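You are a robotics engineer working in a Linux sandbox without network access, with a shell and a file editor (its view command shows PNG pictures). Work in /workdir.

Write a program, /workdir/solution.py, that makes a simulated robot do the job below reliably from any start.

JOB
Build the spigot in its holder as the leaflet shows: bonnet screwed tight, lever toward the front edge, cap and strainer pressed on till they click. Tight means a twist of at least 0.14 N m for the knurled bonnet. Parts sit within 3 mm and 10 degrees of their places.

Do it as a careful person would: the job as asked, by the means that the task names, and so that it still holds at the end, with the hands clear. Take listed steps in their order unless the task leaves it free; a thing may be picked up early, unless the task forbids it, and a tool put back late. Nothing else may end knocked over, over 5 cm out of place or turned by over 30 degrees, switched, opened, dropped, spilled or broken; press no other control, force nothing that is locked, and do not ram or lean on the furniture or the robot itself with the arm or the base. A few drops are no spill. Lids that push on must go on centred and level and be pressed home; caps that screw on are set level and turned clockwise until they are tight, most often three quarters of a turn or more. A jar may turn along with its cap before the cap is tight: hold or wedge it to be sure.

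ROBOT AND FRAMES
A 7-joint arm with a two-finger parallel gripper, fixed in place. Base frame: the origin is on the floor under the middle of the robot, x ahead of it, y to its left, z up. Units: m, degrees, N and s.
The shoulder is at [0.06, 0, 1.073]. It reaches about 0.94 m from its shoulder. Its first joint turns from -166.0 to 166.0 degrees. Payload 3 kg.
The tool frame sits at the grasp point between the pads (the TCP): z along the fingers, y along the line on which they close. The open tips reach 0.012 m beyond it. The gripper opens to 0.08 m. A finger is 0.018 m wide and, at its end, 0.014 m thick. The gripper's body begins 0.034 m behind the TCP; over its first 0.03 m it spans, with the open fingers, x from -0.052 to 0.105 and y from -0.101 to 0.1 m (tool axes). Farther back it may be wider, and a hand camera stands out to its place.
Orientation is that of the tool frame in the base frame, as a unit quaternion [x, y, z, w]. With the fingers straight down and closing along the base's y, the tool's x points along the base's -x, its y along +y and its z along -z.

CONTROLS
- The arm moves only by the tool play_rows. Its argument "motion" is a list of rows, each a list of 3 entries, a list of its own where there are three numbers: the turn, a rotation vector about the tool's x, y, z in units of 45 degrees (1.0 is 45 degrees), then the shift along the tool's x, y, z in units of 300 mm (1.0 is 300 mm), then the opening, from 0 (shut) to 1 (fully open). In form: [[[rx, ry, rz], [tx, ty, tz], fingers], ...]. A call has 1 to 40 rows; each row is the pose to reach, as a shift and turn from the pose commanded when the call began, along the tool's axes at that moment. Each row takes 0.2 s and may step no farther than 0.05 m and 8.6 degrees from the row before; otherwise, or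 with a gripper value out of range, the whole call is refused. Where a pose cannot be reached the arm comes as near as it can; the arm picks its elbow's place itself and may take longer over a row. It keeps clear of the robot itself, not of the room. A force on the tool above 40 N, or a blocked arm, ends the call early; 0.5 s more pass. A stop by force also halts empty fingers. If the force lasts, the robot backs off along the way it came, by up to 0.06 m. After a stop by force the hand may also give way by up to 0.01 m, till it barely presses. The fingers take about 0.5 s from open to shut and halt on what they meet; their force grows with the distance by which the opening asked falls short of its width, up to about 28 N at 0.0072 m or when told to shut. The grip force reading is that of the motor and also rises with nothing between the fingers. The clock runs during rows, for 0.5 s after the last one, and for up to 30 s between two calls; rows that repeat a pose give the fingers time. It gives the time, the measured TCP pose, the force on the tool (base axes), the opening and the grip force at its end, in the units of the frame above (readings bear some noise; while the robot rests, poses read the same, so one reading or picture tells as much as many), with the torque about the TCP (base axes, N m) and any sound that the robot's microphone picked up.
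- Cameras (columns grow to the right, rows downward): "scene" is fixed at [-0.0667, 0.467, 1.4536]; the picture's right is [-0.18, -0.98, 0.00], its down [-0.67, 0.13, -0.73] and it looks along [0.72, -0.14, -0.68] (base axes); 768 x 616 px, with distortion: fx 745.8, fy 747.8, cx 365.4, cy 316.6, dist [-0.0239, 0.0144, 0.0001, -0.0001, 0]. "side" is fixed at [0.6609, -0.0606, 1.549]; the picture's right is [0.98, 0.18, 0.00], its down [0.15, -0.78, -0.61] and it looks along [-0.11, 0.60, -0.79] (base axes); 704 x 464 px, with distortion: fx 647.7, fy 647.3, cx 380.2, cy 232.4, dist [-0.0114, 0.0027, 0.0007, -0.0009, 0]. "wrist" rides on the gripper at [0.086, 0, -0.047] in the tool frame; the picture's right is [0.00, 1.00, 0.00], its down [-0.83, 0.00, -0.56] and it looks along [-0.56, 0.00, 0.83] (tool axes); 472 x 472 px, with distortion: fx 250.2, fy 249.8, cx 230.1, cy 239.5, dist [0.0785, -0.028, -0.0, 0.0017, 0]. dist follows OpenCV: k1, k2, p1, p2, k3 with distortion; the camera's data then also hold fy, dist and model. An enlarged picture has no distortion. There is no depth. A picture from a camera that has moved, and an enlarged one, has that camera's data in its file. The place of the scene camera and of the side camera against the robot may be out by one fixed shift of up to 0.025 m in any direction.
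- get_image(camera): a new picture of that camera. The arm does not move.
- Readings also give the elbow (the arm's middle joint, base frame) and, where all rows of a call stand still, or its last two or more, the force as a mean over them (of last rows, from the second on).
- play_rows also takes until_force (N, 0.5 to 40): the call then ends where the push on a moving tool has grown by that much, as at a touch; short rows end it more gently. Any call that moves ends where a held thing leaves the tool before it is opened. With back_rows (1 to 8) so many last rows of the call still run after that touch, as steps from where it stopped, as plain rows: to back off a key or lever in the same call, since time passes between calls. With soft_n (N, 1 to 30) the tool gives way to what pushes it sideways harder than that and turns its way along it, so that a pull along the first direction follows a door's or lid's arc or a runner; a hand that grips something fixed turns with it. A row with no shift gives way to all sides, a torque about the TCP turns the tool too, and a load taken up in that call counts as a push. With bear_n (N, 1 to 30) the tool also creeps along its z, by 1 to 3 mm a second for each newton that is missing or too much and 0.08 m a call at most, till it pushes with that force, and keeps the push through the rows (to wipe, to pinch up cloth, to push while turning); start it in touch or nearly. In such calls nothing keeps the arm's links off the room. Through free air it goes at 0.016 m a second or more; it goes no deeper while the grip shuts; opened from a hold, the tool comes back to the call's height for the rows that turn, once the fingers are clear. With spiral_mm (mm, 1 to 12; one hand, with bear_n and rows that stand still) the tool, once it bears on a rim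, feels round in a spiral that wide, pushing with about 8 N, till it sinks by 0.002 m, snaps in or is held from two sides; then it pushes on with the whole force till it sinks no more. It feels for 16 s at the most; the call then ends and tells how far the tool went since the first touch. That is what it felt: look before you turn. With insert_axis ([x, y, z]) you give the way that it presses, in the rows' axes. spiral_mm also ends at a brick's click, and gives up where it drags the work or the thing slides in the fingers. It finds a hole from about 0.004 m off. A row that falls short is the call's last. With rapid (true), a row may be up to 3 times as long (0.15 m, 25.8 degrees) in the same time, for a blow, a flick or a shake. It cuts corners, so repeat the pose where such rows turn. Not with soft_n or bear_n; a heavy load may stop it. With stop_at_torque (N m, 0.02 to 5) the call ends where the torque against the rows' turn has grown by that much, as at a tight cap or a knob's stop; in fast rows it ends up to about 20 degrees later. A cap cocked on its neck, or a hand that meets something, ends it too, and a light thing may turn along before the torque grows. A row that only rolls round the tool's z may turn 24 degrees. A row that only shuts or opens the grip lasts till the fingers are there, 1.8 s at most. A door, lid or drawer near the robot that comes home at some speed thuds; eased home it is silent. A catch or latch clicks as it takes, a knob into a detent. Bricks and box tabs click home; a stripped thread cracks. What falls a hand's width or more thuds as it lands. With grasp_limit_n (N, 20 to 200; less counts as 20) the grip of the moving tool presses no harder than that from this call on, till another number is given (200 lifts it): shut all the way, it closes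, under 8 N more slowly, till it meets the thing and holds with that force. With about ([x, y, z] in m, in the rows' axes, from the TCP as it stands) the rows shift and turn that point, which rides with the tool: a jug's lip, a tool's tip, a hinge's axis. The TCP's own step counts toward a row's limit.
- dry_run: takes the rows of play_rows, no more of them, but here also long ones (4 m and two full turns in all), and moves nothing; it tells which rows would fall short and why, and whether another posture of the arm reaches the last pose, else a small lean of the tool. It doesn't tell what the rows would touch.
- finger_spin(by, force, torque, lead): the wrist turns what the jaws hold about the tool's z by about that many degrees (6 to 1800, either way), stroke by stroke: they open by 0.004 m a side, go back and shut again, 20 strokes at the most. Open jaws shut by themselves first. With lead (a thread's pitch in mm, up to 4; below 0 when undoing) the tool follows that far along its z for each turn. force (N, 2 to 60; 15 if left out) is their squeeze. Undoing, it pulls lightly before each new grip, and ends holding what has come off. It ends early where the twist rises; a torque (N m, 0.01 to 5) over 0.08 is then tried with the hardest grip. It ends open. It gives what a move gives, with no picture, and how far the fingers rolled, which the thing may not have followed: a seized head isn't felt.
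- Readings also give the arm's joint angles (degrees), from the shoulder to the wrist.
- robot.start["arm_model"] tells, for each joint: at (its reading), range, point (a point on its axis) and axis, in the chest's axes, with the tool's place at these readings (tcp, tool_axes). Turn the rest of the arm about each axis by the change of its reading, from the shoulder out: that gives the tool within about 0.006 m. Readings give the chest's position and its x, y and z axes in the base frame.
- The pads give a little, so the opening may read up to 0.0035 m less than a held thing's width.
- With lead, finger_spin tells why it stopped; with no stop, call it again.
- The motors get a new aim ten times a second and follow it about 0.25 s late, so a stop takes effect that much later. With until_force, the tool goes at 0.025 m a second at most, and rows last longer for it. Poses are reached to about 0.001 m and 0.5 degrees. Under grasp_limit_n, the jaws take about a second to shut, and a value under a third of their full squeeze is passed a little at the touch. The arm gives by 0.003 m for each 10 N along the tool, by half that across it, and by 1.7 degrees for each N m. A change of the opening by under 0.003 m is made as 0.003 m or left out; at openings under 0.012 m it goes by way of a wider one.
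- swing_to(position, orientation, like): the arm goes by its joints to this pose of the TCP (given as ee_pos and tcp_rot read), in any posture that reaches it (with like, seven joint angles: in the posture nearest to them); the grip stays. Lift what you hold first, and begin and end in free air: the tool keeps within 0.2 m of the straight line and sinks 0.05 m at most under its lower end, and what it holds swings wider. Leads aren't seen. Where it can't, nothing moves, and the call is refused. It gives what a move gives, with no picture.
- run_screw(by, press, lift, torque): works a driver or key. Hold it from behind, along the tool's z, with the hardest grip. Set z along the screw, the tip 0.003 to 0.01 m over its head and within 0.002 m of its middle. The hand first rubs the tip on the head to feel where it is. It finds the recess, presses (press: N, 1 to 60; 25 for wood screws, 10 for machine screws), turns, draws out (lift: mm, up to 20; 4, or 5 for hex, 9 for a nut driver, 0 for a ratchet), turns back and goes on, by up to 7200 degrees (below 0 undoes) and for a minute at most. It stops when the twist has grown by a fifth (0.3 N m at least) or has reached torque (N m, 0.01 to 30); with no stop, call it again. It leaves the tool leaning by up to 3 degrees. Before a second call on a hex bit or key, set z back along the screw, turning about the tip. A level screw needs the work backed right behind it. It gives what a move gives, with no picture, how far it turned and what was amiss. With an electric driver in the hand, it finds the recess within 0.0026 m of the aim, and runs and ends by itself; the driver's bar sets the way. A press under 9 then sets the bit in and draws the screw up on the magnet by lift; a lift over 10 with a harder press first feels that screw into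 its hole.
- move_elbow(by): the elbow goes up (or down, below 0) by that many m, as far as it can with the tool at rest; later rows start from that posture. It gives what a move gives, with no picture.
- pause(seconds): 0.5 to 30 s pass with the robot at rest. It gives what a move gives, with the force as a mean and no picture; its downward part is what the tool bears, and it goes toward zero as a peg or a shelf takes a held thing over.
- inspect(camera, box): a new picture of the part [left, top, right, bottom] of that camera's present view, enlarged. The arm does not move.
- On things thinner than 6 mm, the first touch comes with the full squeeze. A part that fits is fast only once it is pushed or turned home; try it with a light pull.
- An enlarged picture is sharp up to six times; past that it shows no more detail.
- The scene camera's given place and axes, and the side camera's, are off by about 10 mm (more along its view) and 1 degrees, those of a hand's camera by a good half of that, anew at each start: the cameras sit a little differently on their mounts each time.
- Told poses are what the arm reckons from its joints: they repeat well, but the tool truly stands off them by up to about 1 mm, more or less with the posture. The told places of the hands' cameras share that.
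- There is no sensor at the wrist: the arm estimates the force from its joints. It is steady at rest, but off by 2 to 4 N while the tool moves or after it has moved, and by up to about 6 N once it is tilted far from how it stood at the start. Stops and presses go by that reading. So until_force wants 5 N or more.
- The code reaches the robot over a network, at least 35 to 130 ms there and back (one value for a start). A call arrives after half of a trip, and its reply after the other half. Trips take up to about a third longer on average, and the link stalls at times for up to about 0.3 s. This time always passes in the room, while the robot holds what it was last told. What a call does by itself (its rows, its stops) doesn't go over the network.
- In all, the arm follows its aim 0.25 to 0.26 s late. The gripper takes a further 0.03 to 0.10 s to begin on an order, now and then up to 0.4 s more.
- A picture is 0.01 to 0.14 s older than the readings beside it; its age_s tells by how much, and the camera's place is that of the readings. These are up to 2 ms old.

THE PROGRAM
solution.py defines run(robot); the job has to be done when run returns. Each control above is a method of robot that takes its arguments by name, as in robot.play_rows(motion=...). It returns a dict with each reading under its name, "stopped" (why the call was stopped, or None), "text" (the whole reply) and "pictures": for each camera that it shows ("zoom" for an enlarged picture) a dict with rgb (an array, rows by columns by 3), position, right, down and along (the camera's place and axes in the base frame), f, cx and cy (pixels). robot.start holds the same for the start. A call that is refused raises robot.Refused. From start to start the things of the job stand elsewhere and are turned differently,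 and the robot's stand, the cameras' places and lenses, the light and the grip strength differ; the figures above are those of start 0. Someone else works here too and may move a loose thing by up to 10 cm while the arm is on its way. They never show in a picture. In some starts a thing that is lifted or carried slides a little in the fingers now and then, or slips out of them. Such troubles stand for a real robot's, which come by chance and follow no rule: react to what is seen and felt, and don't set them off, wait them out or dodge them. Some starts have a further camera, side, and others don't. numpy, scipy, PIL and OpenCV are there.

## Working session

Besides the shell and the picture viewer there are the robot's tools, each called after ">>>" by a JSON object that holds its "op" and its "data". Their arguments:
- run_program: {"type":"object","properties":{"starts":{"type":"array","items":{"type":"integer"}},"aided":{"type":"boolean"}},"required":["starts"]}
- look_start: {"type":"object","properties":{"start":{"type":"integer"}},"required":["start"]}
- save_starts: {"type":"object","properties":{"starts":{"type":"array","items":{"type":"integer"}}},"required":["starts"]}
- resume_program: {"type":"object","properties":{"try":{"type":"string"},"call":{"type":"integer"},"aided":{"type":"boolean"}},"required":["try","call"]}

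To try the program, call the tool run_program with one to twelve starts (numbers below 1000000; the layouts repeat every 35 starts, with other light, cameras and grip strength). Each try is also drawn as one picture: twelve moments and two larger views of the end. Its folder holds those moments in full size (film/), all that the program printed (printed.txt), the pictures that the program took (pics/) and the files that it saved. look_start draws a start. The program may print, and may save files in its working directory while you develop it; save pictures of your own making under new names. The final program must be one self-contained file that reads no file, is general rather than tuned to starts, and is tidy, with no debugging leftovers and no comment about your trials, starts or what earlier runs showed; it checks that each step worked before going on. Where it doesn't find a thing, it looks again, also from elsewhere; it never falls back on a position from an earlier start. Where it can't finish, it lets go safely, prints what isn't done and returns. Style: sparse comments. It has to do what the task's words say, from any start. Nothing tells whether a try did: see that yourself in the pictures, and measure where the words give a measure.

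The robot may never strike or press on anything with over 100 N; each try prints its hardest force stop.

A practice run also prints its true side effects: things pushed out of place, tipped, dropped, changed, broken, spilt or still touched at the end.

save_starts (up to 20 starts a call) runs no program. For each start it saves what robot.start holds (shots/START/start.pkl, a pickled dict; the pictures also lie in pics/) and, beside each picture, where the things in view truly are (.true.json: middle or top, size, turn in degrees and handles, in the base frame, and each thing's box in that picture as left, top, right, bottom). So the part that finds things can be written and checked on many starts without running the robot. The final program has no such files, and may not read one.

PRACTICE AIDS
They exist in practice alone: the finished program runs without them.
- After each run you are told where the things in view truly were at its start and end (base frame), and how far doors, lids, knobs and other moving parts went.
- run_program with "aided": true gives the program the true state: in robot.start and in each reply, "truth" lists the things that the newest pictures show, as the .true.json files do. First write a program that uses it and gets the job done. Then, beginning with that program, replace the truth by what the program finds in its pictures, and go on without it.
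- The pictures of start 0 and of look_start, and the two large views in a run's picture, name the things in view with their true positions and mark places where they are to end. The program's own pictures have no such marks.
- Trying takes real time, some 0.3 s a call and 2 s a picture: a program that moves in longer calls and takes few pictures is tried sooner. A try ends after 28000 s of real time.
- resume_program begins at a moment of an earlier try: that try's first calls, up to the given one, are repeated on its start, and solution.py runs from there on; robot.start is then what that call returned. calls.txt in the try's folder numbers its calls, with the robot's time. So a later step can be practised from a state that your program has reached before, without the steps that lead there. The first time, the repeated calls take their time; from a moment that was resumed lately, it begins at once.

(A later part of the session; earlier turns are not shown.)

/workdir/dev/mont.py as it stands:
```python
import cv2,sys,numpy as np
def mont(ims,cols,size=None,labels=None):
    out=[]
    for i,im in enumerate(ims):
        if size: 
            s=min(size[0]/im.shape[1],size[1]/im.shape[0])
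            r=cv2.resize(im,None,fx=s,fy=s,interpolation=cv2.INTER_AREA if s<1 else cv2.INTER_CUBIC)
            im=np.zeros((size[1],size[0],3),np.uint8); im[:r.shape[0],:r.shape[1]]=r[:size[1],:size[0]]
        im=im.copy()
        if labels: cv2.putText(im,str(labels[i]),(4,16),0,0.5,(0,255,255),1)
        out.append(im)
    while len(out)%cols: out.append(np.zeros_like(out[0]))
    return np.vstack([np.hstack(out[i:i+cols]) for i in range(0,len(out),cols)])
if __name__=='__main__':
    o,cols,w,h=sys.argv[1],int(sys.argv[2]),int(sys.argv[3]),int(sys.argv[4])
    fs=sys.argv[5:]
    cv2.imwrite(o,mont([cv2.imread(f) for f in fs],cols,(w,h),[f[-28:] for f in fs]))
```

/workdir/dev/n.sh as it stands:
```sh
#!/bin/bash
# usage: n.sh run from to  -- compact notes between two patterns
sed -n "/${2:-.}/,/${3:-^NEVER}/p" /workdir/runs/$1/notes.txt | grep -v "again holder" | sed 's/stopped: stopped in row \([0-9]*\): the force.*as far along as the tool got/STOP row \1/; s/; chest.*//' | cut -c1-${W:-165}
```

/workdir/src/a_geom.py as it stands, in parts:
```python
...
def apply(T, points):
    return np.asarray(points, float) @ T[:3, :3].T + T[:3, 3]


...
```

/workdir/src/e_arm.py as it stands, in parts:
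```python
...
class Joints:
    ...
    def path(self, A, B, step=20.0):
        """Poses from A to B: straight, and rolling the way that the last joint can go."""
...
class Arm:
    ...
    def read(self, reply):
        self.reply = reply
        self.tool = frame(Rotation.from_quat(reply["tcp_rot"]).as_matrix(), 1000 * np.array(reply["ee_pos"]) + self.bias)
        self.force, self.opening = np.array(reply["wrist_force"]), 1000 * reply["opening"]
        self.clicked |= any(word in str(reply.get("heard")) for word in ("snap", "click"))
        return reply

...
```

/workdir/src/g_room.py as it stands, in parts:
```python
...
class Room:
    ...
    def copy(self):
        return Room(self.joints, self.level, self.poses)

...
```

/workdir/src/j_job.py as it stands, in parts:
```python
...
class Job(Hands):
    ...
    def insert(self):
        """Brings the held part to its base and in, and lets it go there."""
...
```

View /workdir/v/m1.png

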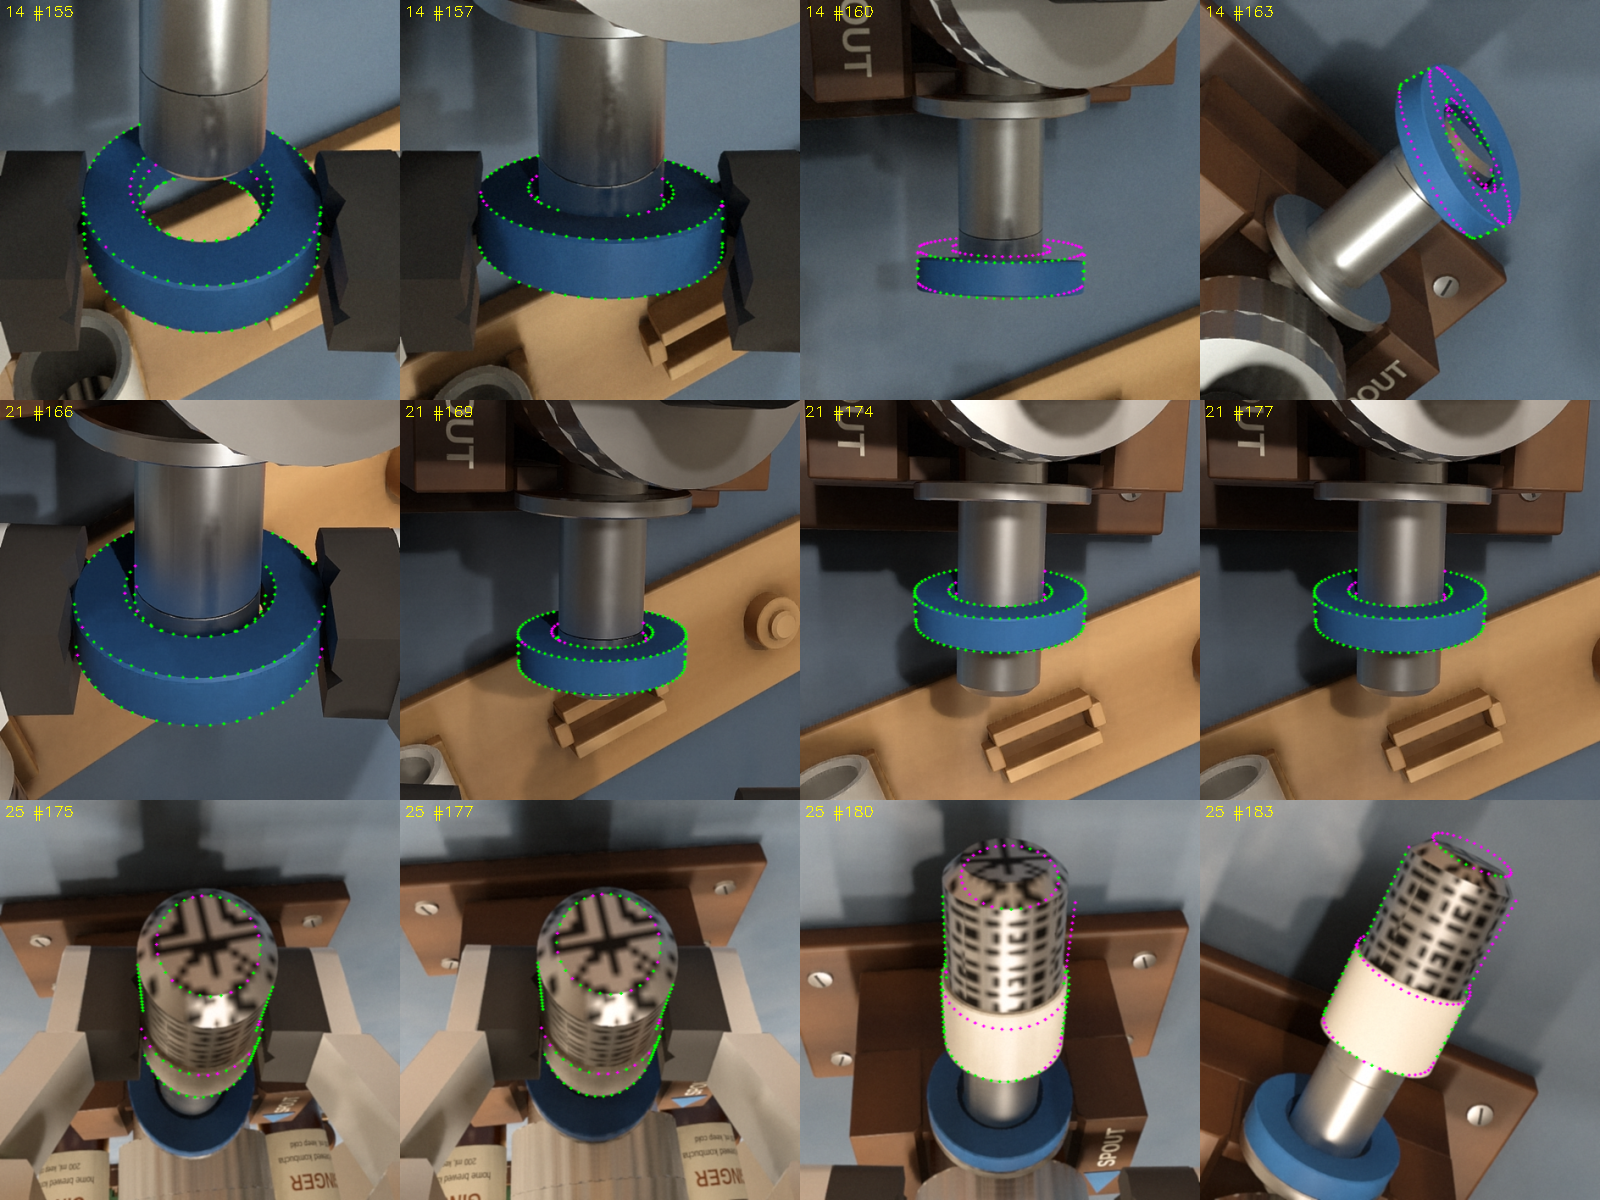

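```bash
cd /workdir && W=200 dev/n.sh 056_start24 "DONE bonnet" "DONE lever" | grep -v "again body" | head -50; for d in runs/04[1-7]_start* runs/056_start*; do echo -n "$(basename $d) "; grep -E "gasket deliver|gasket inserted|gasket press|gasket felt|strainer deliver|strainer inserted|strainer press|strainer felt|gasket plan" $d/notes.txt | sed -E 's/^c[0-9]+ //; s/gasket plan lean.*\] ([0-9.]+)$/w\1/; s/gasket deliver lean ([0-9]+) roll (-?[0-9]+).*/D\1,\2/; s/gasket inserted \[[^ ]+ [^ ]+ ([^ ]+) .*/I\1/; s/gasket press lean ([0-9]+) roll (-?[0-9]+)/P\1,\2/; s/gasket felt ([^ ]+) seen ([^ ]+)/=\2/; s/strainer deliver lean ([0-9]+) roll (-?[0-9]+).*/| SD\1,\2/; s/strainer inserted \[[^ ]+ [^ ]+ ([^ ]+) .*(True|False)/SI\1\2/; s/strainer press lean ([0-9]+) roll (-?[0-9]+)/SP\1,\2/; s/strainer felt ([^ ]+) seen ([^ ]+)/=\2/' | uniq | tr '\n' ' ' | cut -c1-200; echo; done
```

```text
c252 DONE bonnet
c252 lever plan lean 10 roll -134 G [-0.0 -0.6 15.0 | z 0.000 0.174 -0.985 yaw -90.0] 19.90
c255    stayed 0.71 [0.5, 0.7, -0.1] moved 0.71 [0.5, 0.7, -0.1]
c255 lever lies [329.5 405.3 739.4 | z -0.000 -0.001 1.000 yaw 97.6] 0.73 change [0.47 0.68 -0.11 | -0.0 -0.0 0.0] #107
c255 lever plan lean 10 roll -134 G [-0.0 -0.6 15.0 | z 0.000 0.174 -0.985 yaw -90.0] 19.90
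c258    stayed 0.76 [0.0, 0.3, -0.2] moved 0.76 [0.0, 0.3, -0.2]
c258 lever lies [329.2 405.2 739.3 | z 0.001 -0.000 1.000 yaw 97.7] 0.77 change [0.00 0.28 -0.19 | 0.0 -0.0 0.1] #108
c262 in hand [1.9 0.0 15.2 | z -0.169 -0.008 -0.986 yaw -89.3] 0.71 change [0.5, -0.4, 0.1] [-0.3, -0.4, 0.5] open 19.30 27.80 #109
c262 lever deliver lean 10 roll -91 drop 0.0
c263    stopped: stopped in row 4: the held thing left the tool; the commanded pose is now the measured one [1.2, -1.5, -0.5]
c263    stuck stopped in row 4: the held thing left the tool; the commanded pose is now the measured one [318.5 434.8 812.7 | z -0.165 0.003 -0.986 yaw 0.4] [277.5 533.7 875.4 | z -0.150 0.088 -0.985 
c263 AGAIN the lever has left the fingers
c267 spot [60.00 -145.00 14.00 | 0.0 0.0 -0.6] lever 0.72 #111
c275       try [313.4 390.5 739.3 | z 0.024 -0.008 1.000 yaw 114.7] [6.7, 8.7, 5.0] [10.0, 10.0, 10.0] -1.00
c275       try [315.9 383.1 748.2 | z -0.443 0.896 0.012 yaw -163.5] [3.5, 6.6, 3.5] [10.0, 10.0, 10.0] -1.10
c275       try [315.8 383.1 748.0 | z -0.440 0.898 0.012 yaw -164.0] [3.6, 6.4, 3.5] [10.0, 10.0, 10.0] -1.23
c275       try [317.9 384.0 748.1 | z -0.443 0.896 0.016 yaw -166.3] [3.6, 6.8, 3.2] [10.0, 10.0, 10.0] -1.20
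c275 examined lever [38.93 -160.05 0.23 | 0.0 0.0 -0.6] [313.4 390.5 739.3 | z 0.024 -0.008 1.000 yaw 114.7] 0.77 #112
c275 lever plan lean 11 roll 29 G [-0.0 -0.6 15.0 | z 0.000 0.174 -0.985 yaw 90.0] 19.90
c277    stayed 0.64 [-0.1, -0.2, -0.1] moved 0.64 [-0.1, -0.2, -0.1]
c277 lever lies [313.6 390.5 739.1 | z 0.024 -0.008 1.000 yaw 114.6] 0.64 change [-0.07 -0.25 -0.17 | -0.0 -0.0 -0.1] #115
c277 lever plan lean 10 roll 30 G [-0.0 -0.6 15.0 | z 0.000 0.174 -0.985 yaw 90.0] 19.90
c280    stayed 0.85 [0.0, 0.2, 0.1] moved 0.85 [0.0, 0.2, 0.1]
c280 lever lies [313.6 390.4 739.6 | z -0.001 0.001 1.000 yaw 114.1] 0.85 change [0.01 0.24 0.06 | -0.1 0.1 -0.5] #116
c284 in hand [-3.6 -0.2 15.1 | z 0.184 -0.002 -0.983 yaw 90.2] 0.77 change [-1.0, -0.4, 0.7] [-0.1, -0.5, -0.5] open 19.20 28.40 #117
c284 lever deliver lean 11 roll 90 drop 0.0
c287 in hand [-3.8 -0.3 15.3 | z 0.185 -0.000 -0.983 yaw 90.1] 0.71 change [-0.3, -0.0, 0.1] [0.1, -0.0, -0.1] open 19.20 28.20 #118
c290    again core [-0.03 -0.19 -0.00 | -0.1 0.2 0.5] 0.62 #121
c292 in hand [-3.8 -0.3 15.2 | z 0.183 0.000 -0.983 yaw 90.1] 0.74 change [0.1, 0.0, -0.1] [0.0, 0.1, 0.0] open 19.20 28.30 #122
c295 in hand [-3.7 -0.3 15.2 | z 0.184 0.001 -0.983 yaw 90.1] 0.72 change [0.0, -0.0, -0.0] [0.0, -0.1, 0.0] open 19.20 27.60 #123
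c295 lever inserted [-0.06 -0.33 -0.78 | -0.0 0.2 0.0] [1.1, -1.5, -0.1] False
c300    again core [0.27 0.28 -0.00 | -0.2 0.1 0.5] 0.56 #126
c301 lever on base [0.11 0.09 0.55 | 1.7 -1.6 -4.7] 0.72 #127
c301 lever yaw 59.47 core 64.17 [('core', [0.287, 0.556, 0.811], 60.0, 0), ('seal', [0.286, 0.555, 0.811], -15.0, 0), ('lever', [0.305, 0.545, 0.828], -120.0, 176), ('bonnet', [0.287, 0.555, 0.812], 1
c301 lever plan lean 3 roll -83 G [-0.0 -0.0 18.6 | z 0.000 0.000 -1.000 yaw -90.0] 19.90
c305    stayed 0.44 [0.6, -0.6, 0.1] moved 0.67 [0.6, -1.2, -0.0]
c305 lever lies [287.0 555.0 823.1 | z 0.014 -0.044 0.999 yaw 60.4] 0.67 change [0.63 -1.21 -0.02 | 0.1 0.0 0.3] #128
c305 lever plan lean 0 roll -83 G [-0.0 -0.0 18.6 | z 0.000 0.000 -1.000 yaw -90.0] 19.90
c308    stayed 0.51 [-0.3, -0.3, -0.1] moved 0.51 [-0.3, -0.3, -0.1]
c308 lever lies [287.3 554.2 822.6 | z -0.000 -0.000 1.000 yaw 60.9] 0.51 change [-0.27 -0.34 -0.12 | 0.0 -0.0 0.5] #129
c312    turned [-0.8, -2.1, -0.9] [13.0, -8.0, 13.0]
c317    again core [-0.17 -0.16 -0.00 | 0.0 0.1 0.3] 0.78 #132
c318 lever on base [-0.05 0.23 0.88 | 1.8 0.3 -0.1] 0.60 #133
c318 lever yaw -0.21 core -0.13 [('core', [0.287, 0.556, 0.811], 0.0, 0), ('seal', [0.286, 0.556, 0.811], -74.0, 0), ('lever', [0.287, 0.535, 0.828], 180.0, 176), ('bonnet', [0.287, 0.555, 0.812], 175
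c318 DONE lever
041_start0 w31.80 D21,-101 I19.84 P30,-103 =-0.11 | SD11,-101 SI0.56True 

041_start1 w6.10 D20,-34 I19.96 P20,48 =0.06 | SD12,-129 SI0.10False 

041_start3 w31.80 D11,-126 I19.39 P25,45 =-0.12 | SD11,-128 SI0.88True 

041_start4 
042_start10 w6.10 D20,-33 I19.82 P20,46 =0.12 | SD10,-135 SI0.96True 

042_start11 w31.80 D18,-132 I21.22 P20,42 =0.09 | SD11,-135 SI0.07True 

042_start4 
042_start5 w31.80 D28,36 I19.88 P25,37 =0.19 | SD5,-137 SI1.55False SP0,-138 =1.10 

042_start6 
042_start7 w6.10 D20,-28 I19.65 P20,52 =-0.32 | SD11,-127 SI1.81True 

042_start8 w31.80 D24,35 w31.80 D28,34 w31.80 D18,-141 I20.33 

042_start9 
043_start0 w6.10 

043_start1 w6.10 

043_start12 w6.10 

043_start13 w6.10 

043_start3 w6.10 

043_start5 w6.10 

043_start7 w6.10 

043_start9 w6.10 

044_start12 w6.10 D25,-36 I30.29 D25,-36 I19.51 P20,43 =-0.40 | SD11,-134 SI0.45True 

044_start13 w31.80 D19,-124 I19.73 P20,52 =-0.94 | SD11,-126 SI-0.67True 

044_start14 
044_start15 w6.10 D15,-44 I19.29 P25,31 =-0.10 | SD28,27 SI0.76True 

044_start4 
044_start6 w6.10 D20,-7 I19.23 P20,75 =-0.60 | SD11,-102 SI0.84True 

044_start8 w31.80 D28,32 I29.1 D52,16 

044_start9 w6.10 D20,-37 I19.79 P20,44 =-0.47 | SD11,-134 SI0.26True 

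045_start14 
045_start16 w6.10 D20,-25 I19.88 P20,56 =-0.64 | SD15,-120 SI0.07False 

045_start17 w31.80 D28,33 w31.80 D28,-147 I19.33 P36,28 =-0.39 | SD14,-143 SI0.11True 

045_start18 w6.10 D20,9 w6.10 D20,11 I19.37 P30,-89 =-0.14 | SD11,-85 SI0.59False 

045_start19 w6.10 D25,-29 I20.34 P20,51 =-0.29 | SD12,-125 SI-0.09False SP0,-126 =-0.73 

045_start2 w6.10 D20,-34 I20.15 P20,47 =-0.14 | SD12,-132 SI0.16True 

045_start4 
045_start8 w6.10 D15,-38 w6.10 D15,-38 I20.04 P25,37 =0.10 | SD1,-136 | SD22,36 SI0.83True 

046_start14 
047_start14 
047_start20 
047_start21 w6.10 

047_start22 w31.80 D27,-152 I19.01 P10,37 =-0.67 

047_start23 
047_start24 
047_start25 w31.80 D36,43 w31.80 D21,-128 I19.09 P20,51 =-0.43 

047_start4 w31.80 w6.10 D65,128 I20.36 P25,40 =-0.26 | SD5,-132 SI2.18False SP0,-134 =0.67 

056_start14 w31.80 D28,63 I26.4 

056_start17 w31.80 D32,29 I19.71 P36,26 =-0.06 | SD14,-145 SI0.27False SP15,-145 =-0.73 

056_start20 
056_start21 w6.10 w31.80 D32,33 I19.51 P25,38 =15.95 P25,38 =15.92 P25,38 =15.89 P25,38 =15.87 

056_start22 w31.80 D28,-151 I19.95 P25,30 =-0.15 | SD11,-146 SI-0.37True 

056_start23 
056_start24 w6.10 D19,-22 D24,-22 I18.96 P20,58 =-0.55 | SD14,-119 SI0.04True 

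056_start25 w31.80 D29,43 I19.52 P25,45 =7.16 P0,56 =0.20 | SD12,-127 SI0.94False | SD10,-127 | SD51,-150 SI-0.92False | SD11,-127 SI0.16False | SD29,44 SI-0.62False | SD28,44 SI-0.97False 
```

```bash
cd /workdir && cat src/e_arm.py src/d_vision.py
```

```text
# ---------------------------------------------------------------- the arm

DOWN = turn(Y, 180)
MOUNT = frame(np.transpose([Y, (-0.8267, 0, -0.5627), (-0.5627, 0, 0.8267)]), (85.7, 0, -46.6))


def lean_of(T):
    """The turn about a level axis that takes a tool from upright to T."""
    return unit(np.cross(-Z, T[:3, 2])) * between(-Z, T[:3, 2])


class Joints:
    """The arm's geometry: which posture reaches a pose, and where its links are then."""

    def __init__(self, start):
        model = start["arm_model"]
        chest = frame(np.transpose(start["chest axes"]), 1000 * np.array(start["chest position"]))
        self.zero, self.range = np.array(model["at"]), np.array(model["range"])
        self.points = apply(chest, 1000 * np.array(model["point"]))
        self.axes = unit(np.array(model["axis"]) @ chest[:3, :3].T)
        self.tool = chest @ frame(np.transpose(model["tool_axes"]), 1000 * np.array(model["tcp"]))
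        self.shoulder = self.points[0]

    def bearing(self, T):
        return heading(T[:3, 3] - 200 * T[:3, 2] - self.shoulder)

    def roll(self, T):
        """About what the last joint reads at a pose."""
        yaw = heading(-(turn(-lean_of(T)) @ T)[:3, 0])
        middle = self.range[6].mean()
        return wrap(self.bearing(T) - yaw - middle) + middle

    def forward(self, angles):
        R, t = np.tile(np.eye(3), (len(angles), 1, 1)), np.zeros((len(angles), 3))
        points, axes = [], []
        for k in range(7):
            points.append(R @ self.points[k] + t)
            axes.append(R @ self.axes[k])
            step = Rotation.from_rotvec(axes[k] * (angles[:, [k]] - self.zero[k]), degrees=True).as_matrix()
            R, t = step @ R, np.einsum("nij,nj->ni", step, t - points[k]) + points[k]
        return R @ self.tool[:3, :3], R @ self.tool[:3, 3] + t, np.stack(points, 1), np.stack(axes, 1)

    def solve(self, poses):
        """For each pose: the room (degrees) left to the joints' limits, below 0 if out of reach, their places and their angles."""
        poses = np.array(poses)
        angles = np.array([(self.bearing(T), 45, 0, 85, 0, 55, self.roll(T)) for T in poses])
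        limits = self.range.copy()
        limits[3, 0] = 32  # the elbow is straight here
        mobility = np.array([1, 1, 0.15, 1, 0.6, 1, 1])
        for k in range(24):
            R, p, points, axes = self.forward(angles)
            twist = Rotation.from_matrix(poses[:, :3, :3] @ R.transpose(0, 2, 1)).as_rotvec()
            error = np.c_[(poses[:, :3, 3] - p) / 300, twist]
            J = np.concatenate([np.cross(axes, p[:, None] - points) / 300, axes], 2) * mobility[:, None]
            damped = J.transpose(0, 2, 1) @ J + (0.02 if k < 6 else 0.001) * np.eye(6)
            step = np.degrees(J @ np.linalg.solve(damped, error[..., None]))[..., 0] * mobility
            step /= np.maximum(1, abs(step).max(1, keepdims=True) / 20)
            angles = np.clip(angles + step, *limits.T)
        room = np.minimum(angles - limits[:, 0], limits[:, 1] - angles).min(1)
        # A wrist that passes through its straight pose may come out turned over.
        bend = np.degrees(np.arcsin(np.sin(np.radians(angles[:, 5])) * np.cos(np.radians(angles[:, 4]))))
        return np.where(abs(error).max(1) < 0.002, np.minimum(room, np.maximum(bend + 5, 0)), -1), points, angles

    def path(self, A, B, step=20.0):
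        """Poses from A to B: straight, and rolling the way that the last joint can go."""
        yaw = wrap(self.bearing(B) - self.bearing(A)) - self.roll(B) + self.roll(A)
        first, last = lean_of(A), lean_of(B)
        way = B[:3, 3] - A[:3, 3]
        n = int(max(norm(way) / step, (abs(yaw) + norm(last - first)) / 8)) + 1
        upright = turn(-first) @ A
        return [frame((turn(first + k * (last - first)) @ turn(Z, k * yaw) @ upright)[:3, :3], A[:3, 3] + k * way)
                for k in np.arange(1, n + 1) / n]


class Arm:
    """Moves the tool and takes pictures. Poses are in the frame that the wrist camera's told place gives."""

    def __init__(self, robot):
        self.robot, self.joints = robot, Joints(robot.start)
        self.bias, self.eye_error, self.clicked = np.zeros(3), np.eye(4), False
        self.read(robot.start)
        self.aim, self.asked = self.tool, 80.0

    def read(self, reply):
        self.reply = reply
        self.tool = frame(Rotation.from_quat(reply["tcp_rot"]).as_matrix(), 1000 * np.array(reply["ee_pos"]) + self.bias)
        self.force, self.opening = np.array(reply["wrist_force"]), 1000 * reply["opening"]
        self.clicked |= any(word in str(reply.get("heard")) for word in ("snap", "click"))
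        return reply

    def rows(self, poses):
        steps = [inv(self.aim) @ T for T in poses]
        return [[(rotvec(D) / 45).tolist(), (D[:3, 3] / 300).tolist(), float(self.asked / 80)] for D in steps]

    def play(self, poses, loaded=False, **options):
        """One call. Returns why it stopped, or None. loaded: something may keep the tool from its aim."""
        try:
            reply = self.read(self.robot.play_rows(motion=self.rows(poses), **options))
        except self.robot.Refused as refusal:
            note("   refused", refusal, self.reply["joint angles"])
            return str(refusal)
        off = np.r_[poses[-1][:3, 3] - self.tool[:3, 3], rotvec(poses[-1] @ inv(self.tool))]
        slack = np.repeat([40, 10] if loaded else [0.6, 0.3], 3) * (not reply["stopped"])
        self.aim = nudge(self.tool, np.clip(off, -slack, slack), self.tool[:3, 3])
        if reply["stopped"]: note("   stopped:", reply["stopped"], self.force)
        return reply["stopped"]

    def follow(self, poses, **options):
        for k in range(0, len(poses), 20):
            stopped = self.play(poses[k:k + 20] + poses[-1:] * (k + 20 >= len(poses)), **options)
            if stopped:
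                return stopped

    def move(self, goal, step=20.0, **options):
        return self.follow(self.joints.path(self.aim, goal, step), **options)

    def travel(self, poses):
        """Follows a long way in stages. The arm picks its own posture, which lets the elbow sink unless it is raised again."""
        for k in range(0, len(poses), 10):
            sag = self.joints.solve([self.tool])[1][0, 3, 2] - 1000 * self.reply["elbow"][2]
            if sag > 50:
                self.read(self.robot.move_elbow(by=sag / 1000))
                note("   elbow raised", sag, self.reply["joint angles"])
            if stopped := self.follow(poses[k:k + 10]):
                return stopped

    def assume(self, angles):
        """Goes by the joints to a posture. False if the arm finds no way there."""
        R, p = self.joints.forward(np.array([angles]))[:2]
        try:
            self.read(self.robot.swing_to(position=(p[0] / 1000).tolist(), orientation=Rotation.from_matrix(R[0]).as_quat().tolist(),
                                          like=list(map(float, angles))))
        except self.robot.Refused:
            note("   swing refused", np.array(angles), self.reply["joint angles"])
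            return False
        note("   swung", np.array(angles), self.reply["joint angles"])
        self.aim = self.tool
        return True

    def swing(self, goal):
        """Goes to a pose high up, in the arm's usual posture.

        If need be it turns round stretched upright, and first backs away from the mast on its stand."""
        wanted = self.joints.solve([goal])[2][0]
        for back in () if self.assume(wanted) else (0, 50):
            arc = np.linspace(0, back * np.sign(self.joints.bearing(self.tool)), 1 + back // 4)
            self.follow([nudge(self.aim, np.r_[0, 0, 0, a * Z], self.joints.shoulder) for a in arc])
            now = self.reply["joint angles"]
            upright = [(angles[0], -25, angles[2], 45, angles[4], 20, angles[6]) for angles in (now, wanted)]
            if all(self.assume(angles) for a, b in pairwise([now, *upright, wanted]) for angles in np.linspace(a, b, 4)[1:]):
                break
        self.travel(self.joints.path(self.aim, goal, 40))

    def settle(self, goal):
        """Goes to a pose close by as exactly as the arm can."""
        for _ in range(3):
            stopped = self.move(goal, 8)
            if stopped or abs(self.aim - goal)[:3, 3].max() < 0.1 and abs(rotvec(goal @ inv(self.aim))).max() < 0.1:
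                return stopped

    def ease(self):
        """Takes back the push that the tool exerts."""
        if norm(self.aim[:3, 3] - self.tool[:3, 3]) > 0.8:
            self.move(self.tool)

    def push(self, end, way, force, beyond, until_click, off):
        """Pushes along way in small steps, till the force is reached or the tool is so far beyond the pose end.

        It begins off its line by the vector off, and takes what it bears on back to that line."""
        # The arm yields less along the line from its shoulder, so a straight push is aimed a little aside.
        line = unit(self.tool[:3, 3] - self.joints.shoulder)
        give = way - 0.7 * line * (line @ way)
        aside, idle, lag = give / (give @ way) - way, self.force, 0.0
        for _ in range(40):
            gone = (self.tool - end)[:3, 3] @ way
            if gone > beyond or lag > 30 or (idle - self.force) @ way > force or until_click and self.clicked:
                break
            if self.play([shift(*(gone + lag + 2.5) * way + lag * aside + np.clip(1.5 - lag / 3, -0.3, 1) * off) @ end] * 2, loaded=True):
                break
            lag = (self.aim - self.tool)[:3, 3] @ way
            note("   push %.1f lag %.1f" % (gone, lag), self.force - idle, (self.tool - end)[:3, 3], self.clicked)

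    def grip(self, opening):
        self.asked = np.clip(opening, 0, 80)
        for _ in range(3):
            if not self.play([self.aim] * 2) or abs(self.opening - self.asked) < 3:
                break

    def spin(self, angle, torque, pitch):
        """Turns what stands between the fingers. True if the torque was reached."""
        reply = self.read(self.robot.finger_spin(by=angle, force=20, torque=torque, lead=pitch))
        self.aim, self.asked = self.tool, min(self.opening, 80)
        note("   spin", reply["stopped"], reply.get("fingers rolled"), reply.get("strokes"), self.tool, reply["text"][-160:].replace("\n", "; "))
        return "torque" in reply["text"]

    def camera(self, tool):
        return tool @ MOUNT @ self.eye_error

    def picture(self, camera, box):
        picture = self.robot.inspect(camera=camera, box=[int(round(v)) for v in box])["pictures"]["zoom"]
        if camera != "wrist":
            return View(picture, told_pose(picture))
        tool = told_pose(picture) @ inv(MOUNT)
        change = tool[:3, 3] - self.tool[:3, 3]
        self.bias, self.tool, self.aim = self.bias + change, tool, shift(*change) @ self.aim
        view = View(picture, self.camera(tool))
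        view.tool = tool
        return view

    def look(self, point, size, camera="wrist"):
        """An enlarged picture of about size mm round a point."""
        lens = self.robot.start["pictures"][camera]
        p = apply(inv(self.camera(self.tool) if camera == "wrist" else told_pose(lens)), point)
        ray, depth = p[:2] / max(p[2], 1), max(p[2], 1)
        square = min(ray @ ray, 1.5)
        at = (lens["cx"], lens["cy"]) + lens["f"] * ray * (1 + lens["dist"][0] * square + lens["dist"][1] * square ** 2)
        limit = np.array(lens["rgb"].shape[1::-1]) - 1
        half = limit / 2 * np.clip(lens["f"] * size / depth / limit.min(), 0.17, 1)
        at = np.clip(at, half, limit - half)
        return self.picture(camera, np.r_[at - half, at + half])

# ---------------------------------------------------------------- pictures

def told_pose(picture):
    axes = np.transpose([picture["right"], picture["down"], picture["along"]])
    return frame(Rotation.from_matrix(axes).as_matrix(), 1000 * np.array(picture["position"]))


class View:
    """An undistorted picture with its camera pose and its oriented edge points."""

    def __init__(self, picture, pose):
        self.rgb = np.ascontiguousarray(picture["rgb"])
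        self.f, self.centre = picture["f"], np.array([picture["cx"], picture["cy"]])
        self.size = np.array(self.rgb.shape[1::-1])
        self.pose = pose
        self.screens = []
        self.maps = None
        self._find_edges()

    @property
    def eye(self):
        return self.pose[:3, 3]

    def _find_edges(self):
        image = cv2.GaussianBlur(np.sqrt(self.rgb.astype(np.float32) + 12), (0, 0), 1.1)
        gx, gy = (cv2.Scharr(image, -1, a, 1 - a) / 32 for a in (1, 0))
        xx, yy, xy = (gx * gx).sum(2), (gy * gy).sum(2), (gx * gy).sum(2)
        strength = np.sqrt((xx + yy + np.hypot(xx - yy, 2 * xy)) / 2)
        v, u = np.nonzero(strength[3:-3, 3:-3] > max(0.11, 2.8 * np.median(strength)))
        u, v = u + 3, v + 3
        angle = np.arctan2(2 * xy[v, u], xx[v, u] - yy[v, u]) / 2
        at, normal = np.c_[u, v].astype(float), np.c_[np.cos(angle), np.sin(angle)]
        mid = strength[v, u]
        lo, hi, far_lo, far_hi = (sample(strength, at + k * normal) for k in (-1, 1, -3, 3))
        peak = (mid > lo) & (mid >= hi) & (np.minimum(far_lo, far_hi) < 0.6 * mid)
        offset = (lo - hi)[peak] / (2 * (lo + hi - 2 * mid)[peak])
        self.edge_normal = normal[peak]
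        self.edge_at = at[peak] + offset[:, None] * self.edge_normal
        self.edge_strength = mid[peak]
        self.tree = cKDTree(self.edge_at)

    def project(self, points):
        p = (points - self.eye) @ self.pose[:3, :3]
        return self.centre + self.f * p[..., :2] / np.maximum(p[..., 2:], 1)

    def normals(self, points, tangents):
        """Picture places of edge points, and the edges' normals there."""
        at = self.project(points)
        d = unit(self.project(points + 0.1 * tangents) - at)
        return at, np.stack([d[..., 1], -d[..., 0]], -1)

    def inside(self, at, border=4):
        return ((at > border) & (at < self.size - 1 - border)).all(-1)

    def scale(self, point):
        """Pixels to a millimetre at a point."""
        return self.f / max((point - self.eye) @ self.pose[:3, 2], 1)

    def on_level(self, at, z):
        ray = np.concatenate([(at - self.centre) / self.f, np.ones(at.shape[:-1] + (1,))], -1) @ self.pose[:3, :3].T
        return self.eye + ray * (z - self.eye[2]) / np.minimum(ray[..., 2:], -1e-3)

    def edge_distance(self, at, normal):
        """Pixels to the nearest edge of like direction, to the nearest pixel."""
        if self.maps is None:
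            angle = np.degrees(np.arctan2(self.edge_normal[:, 1], self.edge_normal[:, 0]))
            u, v = np.rint(self.edge_at).astype(int).T
            self.maps = np.zeros((12, *self.rgb.shape[:2]), np.float32)
            for k in range(12):
                mask, like = np.ones(self.rgb.shape[:2], np.uint8), abs(wrap(angle - 15 * k, 180)) < 16
                mask[v[like], u[like]] = 0
                self.maps[k] = cv2.distanceTransform(mask, cv2.DIST_L2, 3)
        k = np.rint(np.degrees(np.arctan2(normal[..., 1], normal[..., 0])) / 15).astype(int) % 12
        p = np.clip(np.rint(at).astype(int), 0, self.size - 1)
        return self.maps[k, p[..., 1], p[..., 0]]

    def nearest(self, at, normal, reach):
        """For each model point the signed pixel gap to the nearest like edge, nan where there is none."""
        gap = np.full(len(at), np.nan)
        if len(self.edge_at) and len(at):
            d, i = self.tree.query(at, k=int(np.clip(5 * reach, 8, 40)), distance_upper_bound=reach + 0.7)
            i = np.minimum(i, len(self.edge_at) - 1)
            n = self.edge_normal[i]
            like = np.einsum("ijk,ik->ij", n, normal)
            d = np.where(abs(like) > 0.94, d, np.inf)
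            best, rows = d.argmin(1), np.arange(len(at))
            found = np.isfinite(d[rows, best])
            across = np.sum((self.edge_at[i[rows, best]] - at) * n[rows, best], 1)
            gap[found] = across[found] / like[rows, best][found]
        return gap


def sample(image, at):
    u, v = np.clip(at, 0, np.array(image.shape[1::-1]) - 1.001).T
    i, j = v.astype(int), u.astype(int)
    a, b = v - i, u - j
    return (image[i, j] * (1 - b) + image[i, j + 1] * b) * (1 - a) + (image[i + 1, j] * (1 - b) + image[i + 1, j + 1] * b) * a


def visible(shape, T, view):
    """The edge points and tangents of a shape, in its own frame, that a view would show."""
    points, tangents = shape.edges(apply(inv(T), view.eye))
    placed = apply(T, points)
    keep = view.inside(view.project(placed))
    keep &= abs(np.sum(unit(placed - view.eye) * (tangents @ T[:3, :3].T), 1)) < 0.97
    keep[keep] = ~hidden(placed[keep], view.eye, [(shape, T, -0.08)] + view.screens)
    return points[keep], tangents[keep]


def gaps(view, T, points, tangents, reach):
    at, normal = view.normals(apply(T, points), tangents @ T[:3, :3].T)
    return normal, view.nearest(at, normal, reach)


def pull(view, T, points, tangents, about, reach):
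    """The normal equations by which a view's edges shift a pose and turn it about a point."""
    pixels = max(reach * view.scale(about), 1.2)
    normal, gap = gaps(view, T, points, tangents, pixels)
    ok = np.isfinite(gap)
    placed, n = apply(T, points[ok]), normal[ok]
    p = (placed - view.eye) @ view.pose[:3, :3]
    g = np.c_[n, -np.sum(n * p[:, :2], 1) / p[:, 2]] * (view.f / p[:, 2:]) @ view.pose[:3, :3].T
    J = np.c_[g, np.radians(np.cross(placed - about, g))]
    w = 0.5 / (1 + (2.5 * gap[ok] / pixels) ** 2) ** 2 / max(1, pixels / 2) ** 2
    return (J.T * w) @ J, (J.T * w) @ gap[ok]


def refine(shape, T, views, slack, reaches=(1.5, 0.8, 0.4, 0.25), prior=None, axes=np.eye(3)):
    """Fits a pose to the edges. slack: how far it may be from prior along axes (mm) and about them (degrees).

    Returns the pose and the share of its edges that the views show."""
    prior = T if prior is None else prior
    free = np.kron(np.eye(2), axes) * np.array(slack, float)
    scaled = np.linalg.pinv(free)
    for reach in reaches:
        seen = [(view, *visible(shape, T, view)) for view in views]
        for _ in range(3):
            about = apply(T, shape.middle)
            A, b = np.eye(6), -scaled @ np.r_[about - apply(prior, shape.middle), rotvec(T @ inv(prior))]
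            for view, points, tangents in seen:
                stiffness, force = pull(view, T, points, tangents, about, reach)
                A, b = A + free.T @ stiffness @ free, b + free.T @ force
            T = nudge(T, free @ np.linalg.solve(A, b), about)
    return T, support(shape, T, views, seen)


def support(shape, T, views, seen=None, reach=0.2):
    hits, count = 0.0, 8
    for view, points, tangents in seen or [(view, *visible(shape, T, view)) for view in views]:
        pixels = max(reach * view.scale(apply(T, shape.middle)), 1.2)
        gap = gaps(view, T, points, tangents, pixels)[1]
        hits += np.nansum(np.clip(1.3 - abs(gap) / pixels, 0, 1))
        count += len(points)
    return hits / count


def swivel(shape, T, views, period):
    """The best fit among the turns of T about its own z: (pose, support)."""
    reach = 1.3 if period == 360 else 0.4
    turns = sorted((T @ turn(Z, a) for a in range(0, period or 1, 3)), key=lambda P: -support(shape, P, views, reach=reach))
    fits = [refine(shape, P, views, (0.5, 0.5, 0.2, 0.3, 0.3, 3), (reach, 0.5, 0.25), axes=T[:3, :3]) for P in [T] + turns[:4]]
    return max(fits, key=lambda fit: fit[1])


def sweep(shape, T, views, offsets, blur):
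    """Coarse scores of the pose T shifted by each of offsets; blur is the gap (mm) that still counts."""
    score, count = np.zeros(len(offsets)), np.full(len(offsets), 6.0)
    for view in views:
        points, tangents = visible(shape, T, view)
        stride = max(1, len(points) // 90)
        placed = apply(T, points[::stride])
        normal = view.normals(placed, tangents[::stride] @ T[:3, :3].T)[1]
        at = view.project(placed + offsets[:, None])
        inside = view.inside(at)
        pixels = max(blur * view.scale(apply(T, shape.middle)), 1.5)
        score += (np.clip(1 - view.edge_distance(at, normal) / pixels, 0, 1) * inside).sum(1)
        count += len(placed)
    return score / count


def candidates(shape, guesses, views, step, keep):
    """The likeliest poses among the guesses, each a pose and the offsets to try it at, which lie step apart."""
    found = []
    for T, offsets in guesses:
        score = sweep(shape, T, views, offsets, 1.3 * step)
        for _ in range(max(2, keep // len(guesses))):
            k = score.argmax()
            found.append((score[k], shift(*offsets[k]) @ T))
            score[norm(offsets - offsets[k], axis=1) < 1.8 * step] = -1
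    return [T for _, T in sorted(found, key=lambda item: -item[0])[:keep]]


def search(shape, guesses, views, extent, step, slack, keep=4):
    """The best fit within extent (mm along x, y, z) of any of the guesses: (pose, support)."""
    reaches = [r for r in (3.2, 1.6, 0.8) if r < 1.7 * step] + [0.4, 0.25]
    found = candidates(shape, [(T, grid(extent, step)) for T in guesses], views, step, keep)
    fits = [refine(shape, T, views, slack, reaches) for T in found]
    return max(fits, key=lambda fit: fit[1])
```

```bash
cd /workdir && cat > dev/sp.py <<'E'
# plain pictures: sp.py cols size run sel ...
import sys,pickle,cv2
sys.path.insert(0,'/workdir/dev')
from mont import mont
ims=[];lab=[]; cols,sz=int(sys.argv[1]),int(sys.argv[2]); args=sys.argv[3:]
for run,sel in zip(args[::2],args[1::2]):
    L=pickle.load(open(f'/workdir/runs/{run}/log.pkl','rb'))['views']
    for i in map(int,sel.split(',')):
        ims.append(cv2.imdecode(L[i]['png'],1)[:,:,::-1].copy()); lab.append(f'{run.split("start")[-1]} #{i}')
cv2.imwrite('/workdir/v/m1.png',mont(ims,cols,(sz,sz),lab))
E
python3 dev/sp.py 3 480 056_start24 108,109,116,117,127,133
```

```text
(no output)
```

View /workdir/v/m1.png

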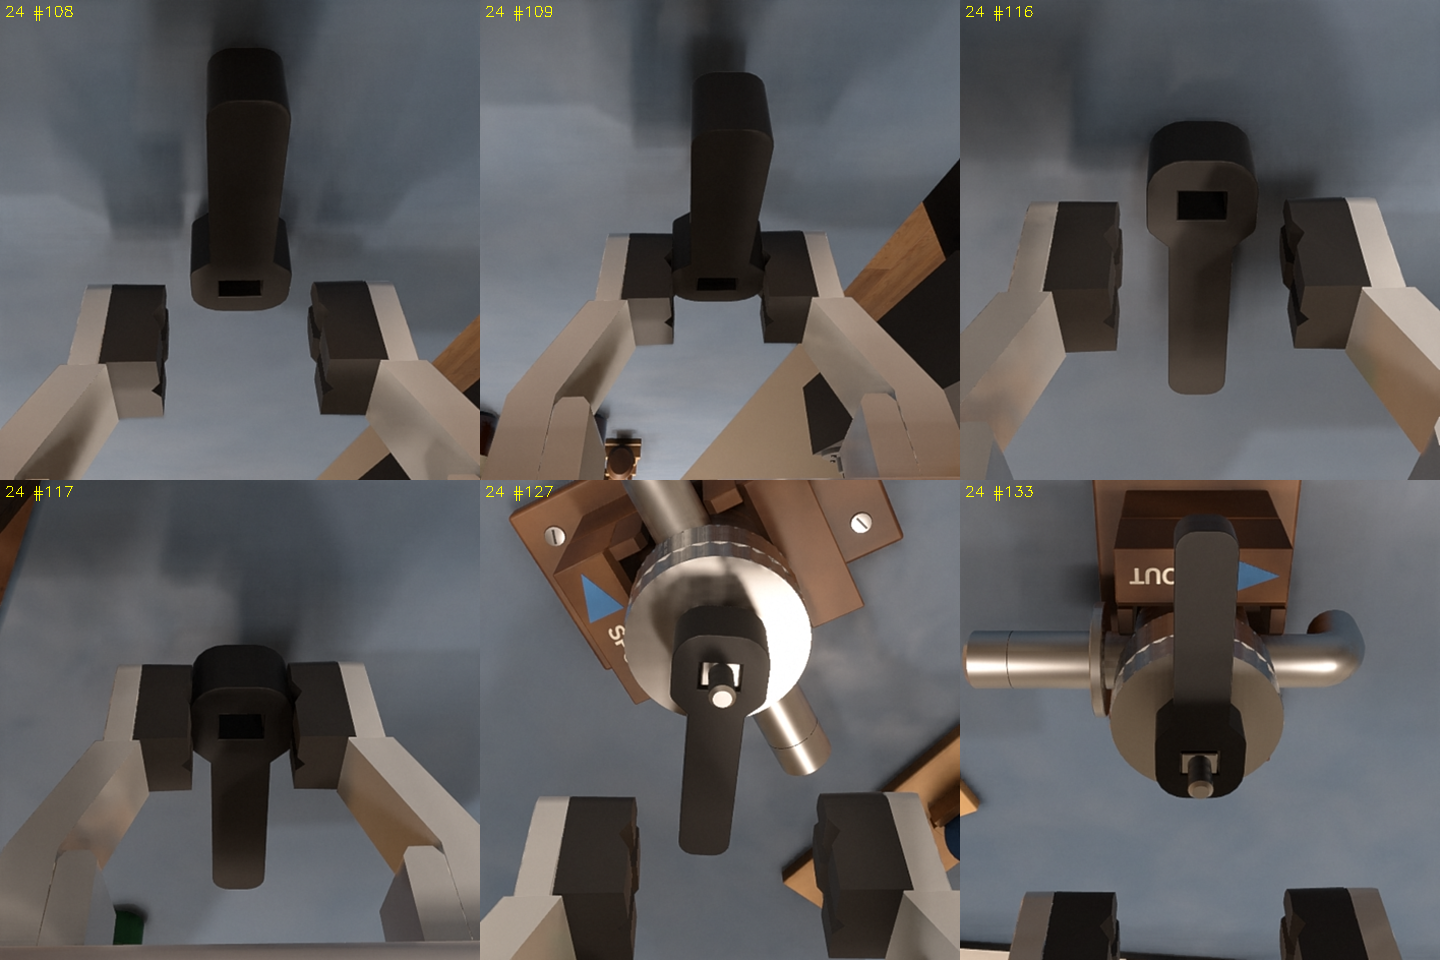

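```bash
cd /workdir && cat > dev/t50.py <<'E'
exec(open('dev/lib.py').read())
L=pickle.load(open('runs/056_start24/log.pkl','rb'))['views']
ims=[]
for i,T in [(108,None),(107,None),(116,None),(115,None)]:
    v=L[i]; rgb=cv2.imdecode(v['png'],1)
    T=L[i+1]['poses'].get('lever') if 'lever' in L[i+1]['poses'] else v['poses']['lever']
    g=np.stack(np.meshgrid(np.linspace(-14,14,420),np.linspace(-14,14,420)),-1)
    P=apply(T,np.concatenate([g,np.full(g.shape[:2]+(1,),12)],-1).reshape(-1,3))
    p=(P-v['pose'][:3,3])@v['pose'][:3,:3]; at=(v['centre']+v['f']*p[:,:2]/p[:,2:]).reshape(420,420,2).astype(np.float32)
    im=cv2.remap(rgb,at[...,0],at[...,1],cv2.INTER_CUBIC); im=(np.clip(im/110.,0,1)**0.7*255).astype(np.uint8); ims.append(im)
cv2.imwrite('v/m1.png',np.hstack(ims))
E
OMP_NUM_THREADS=1 python3 dev/t50.py; ls start0/pics; ls shots | head -3
```

```text
000_scene.json
000_scene.png
000_side.json
000_side.png
000_wrist.json
000_wrist.png
0
1
10
```

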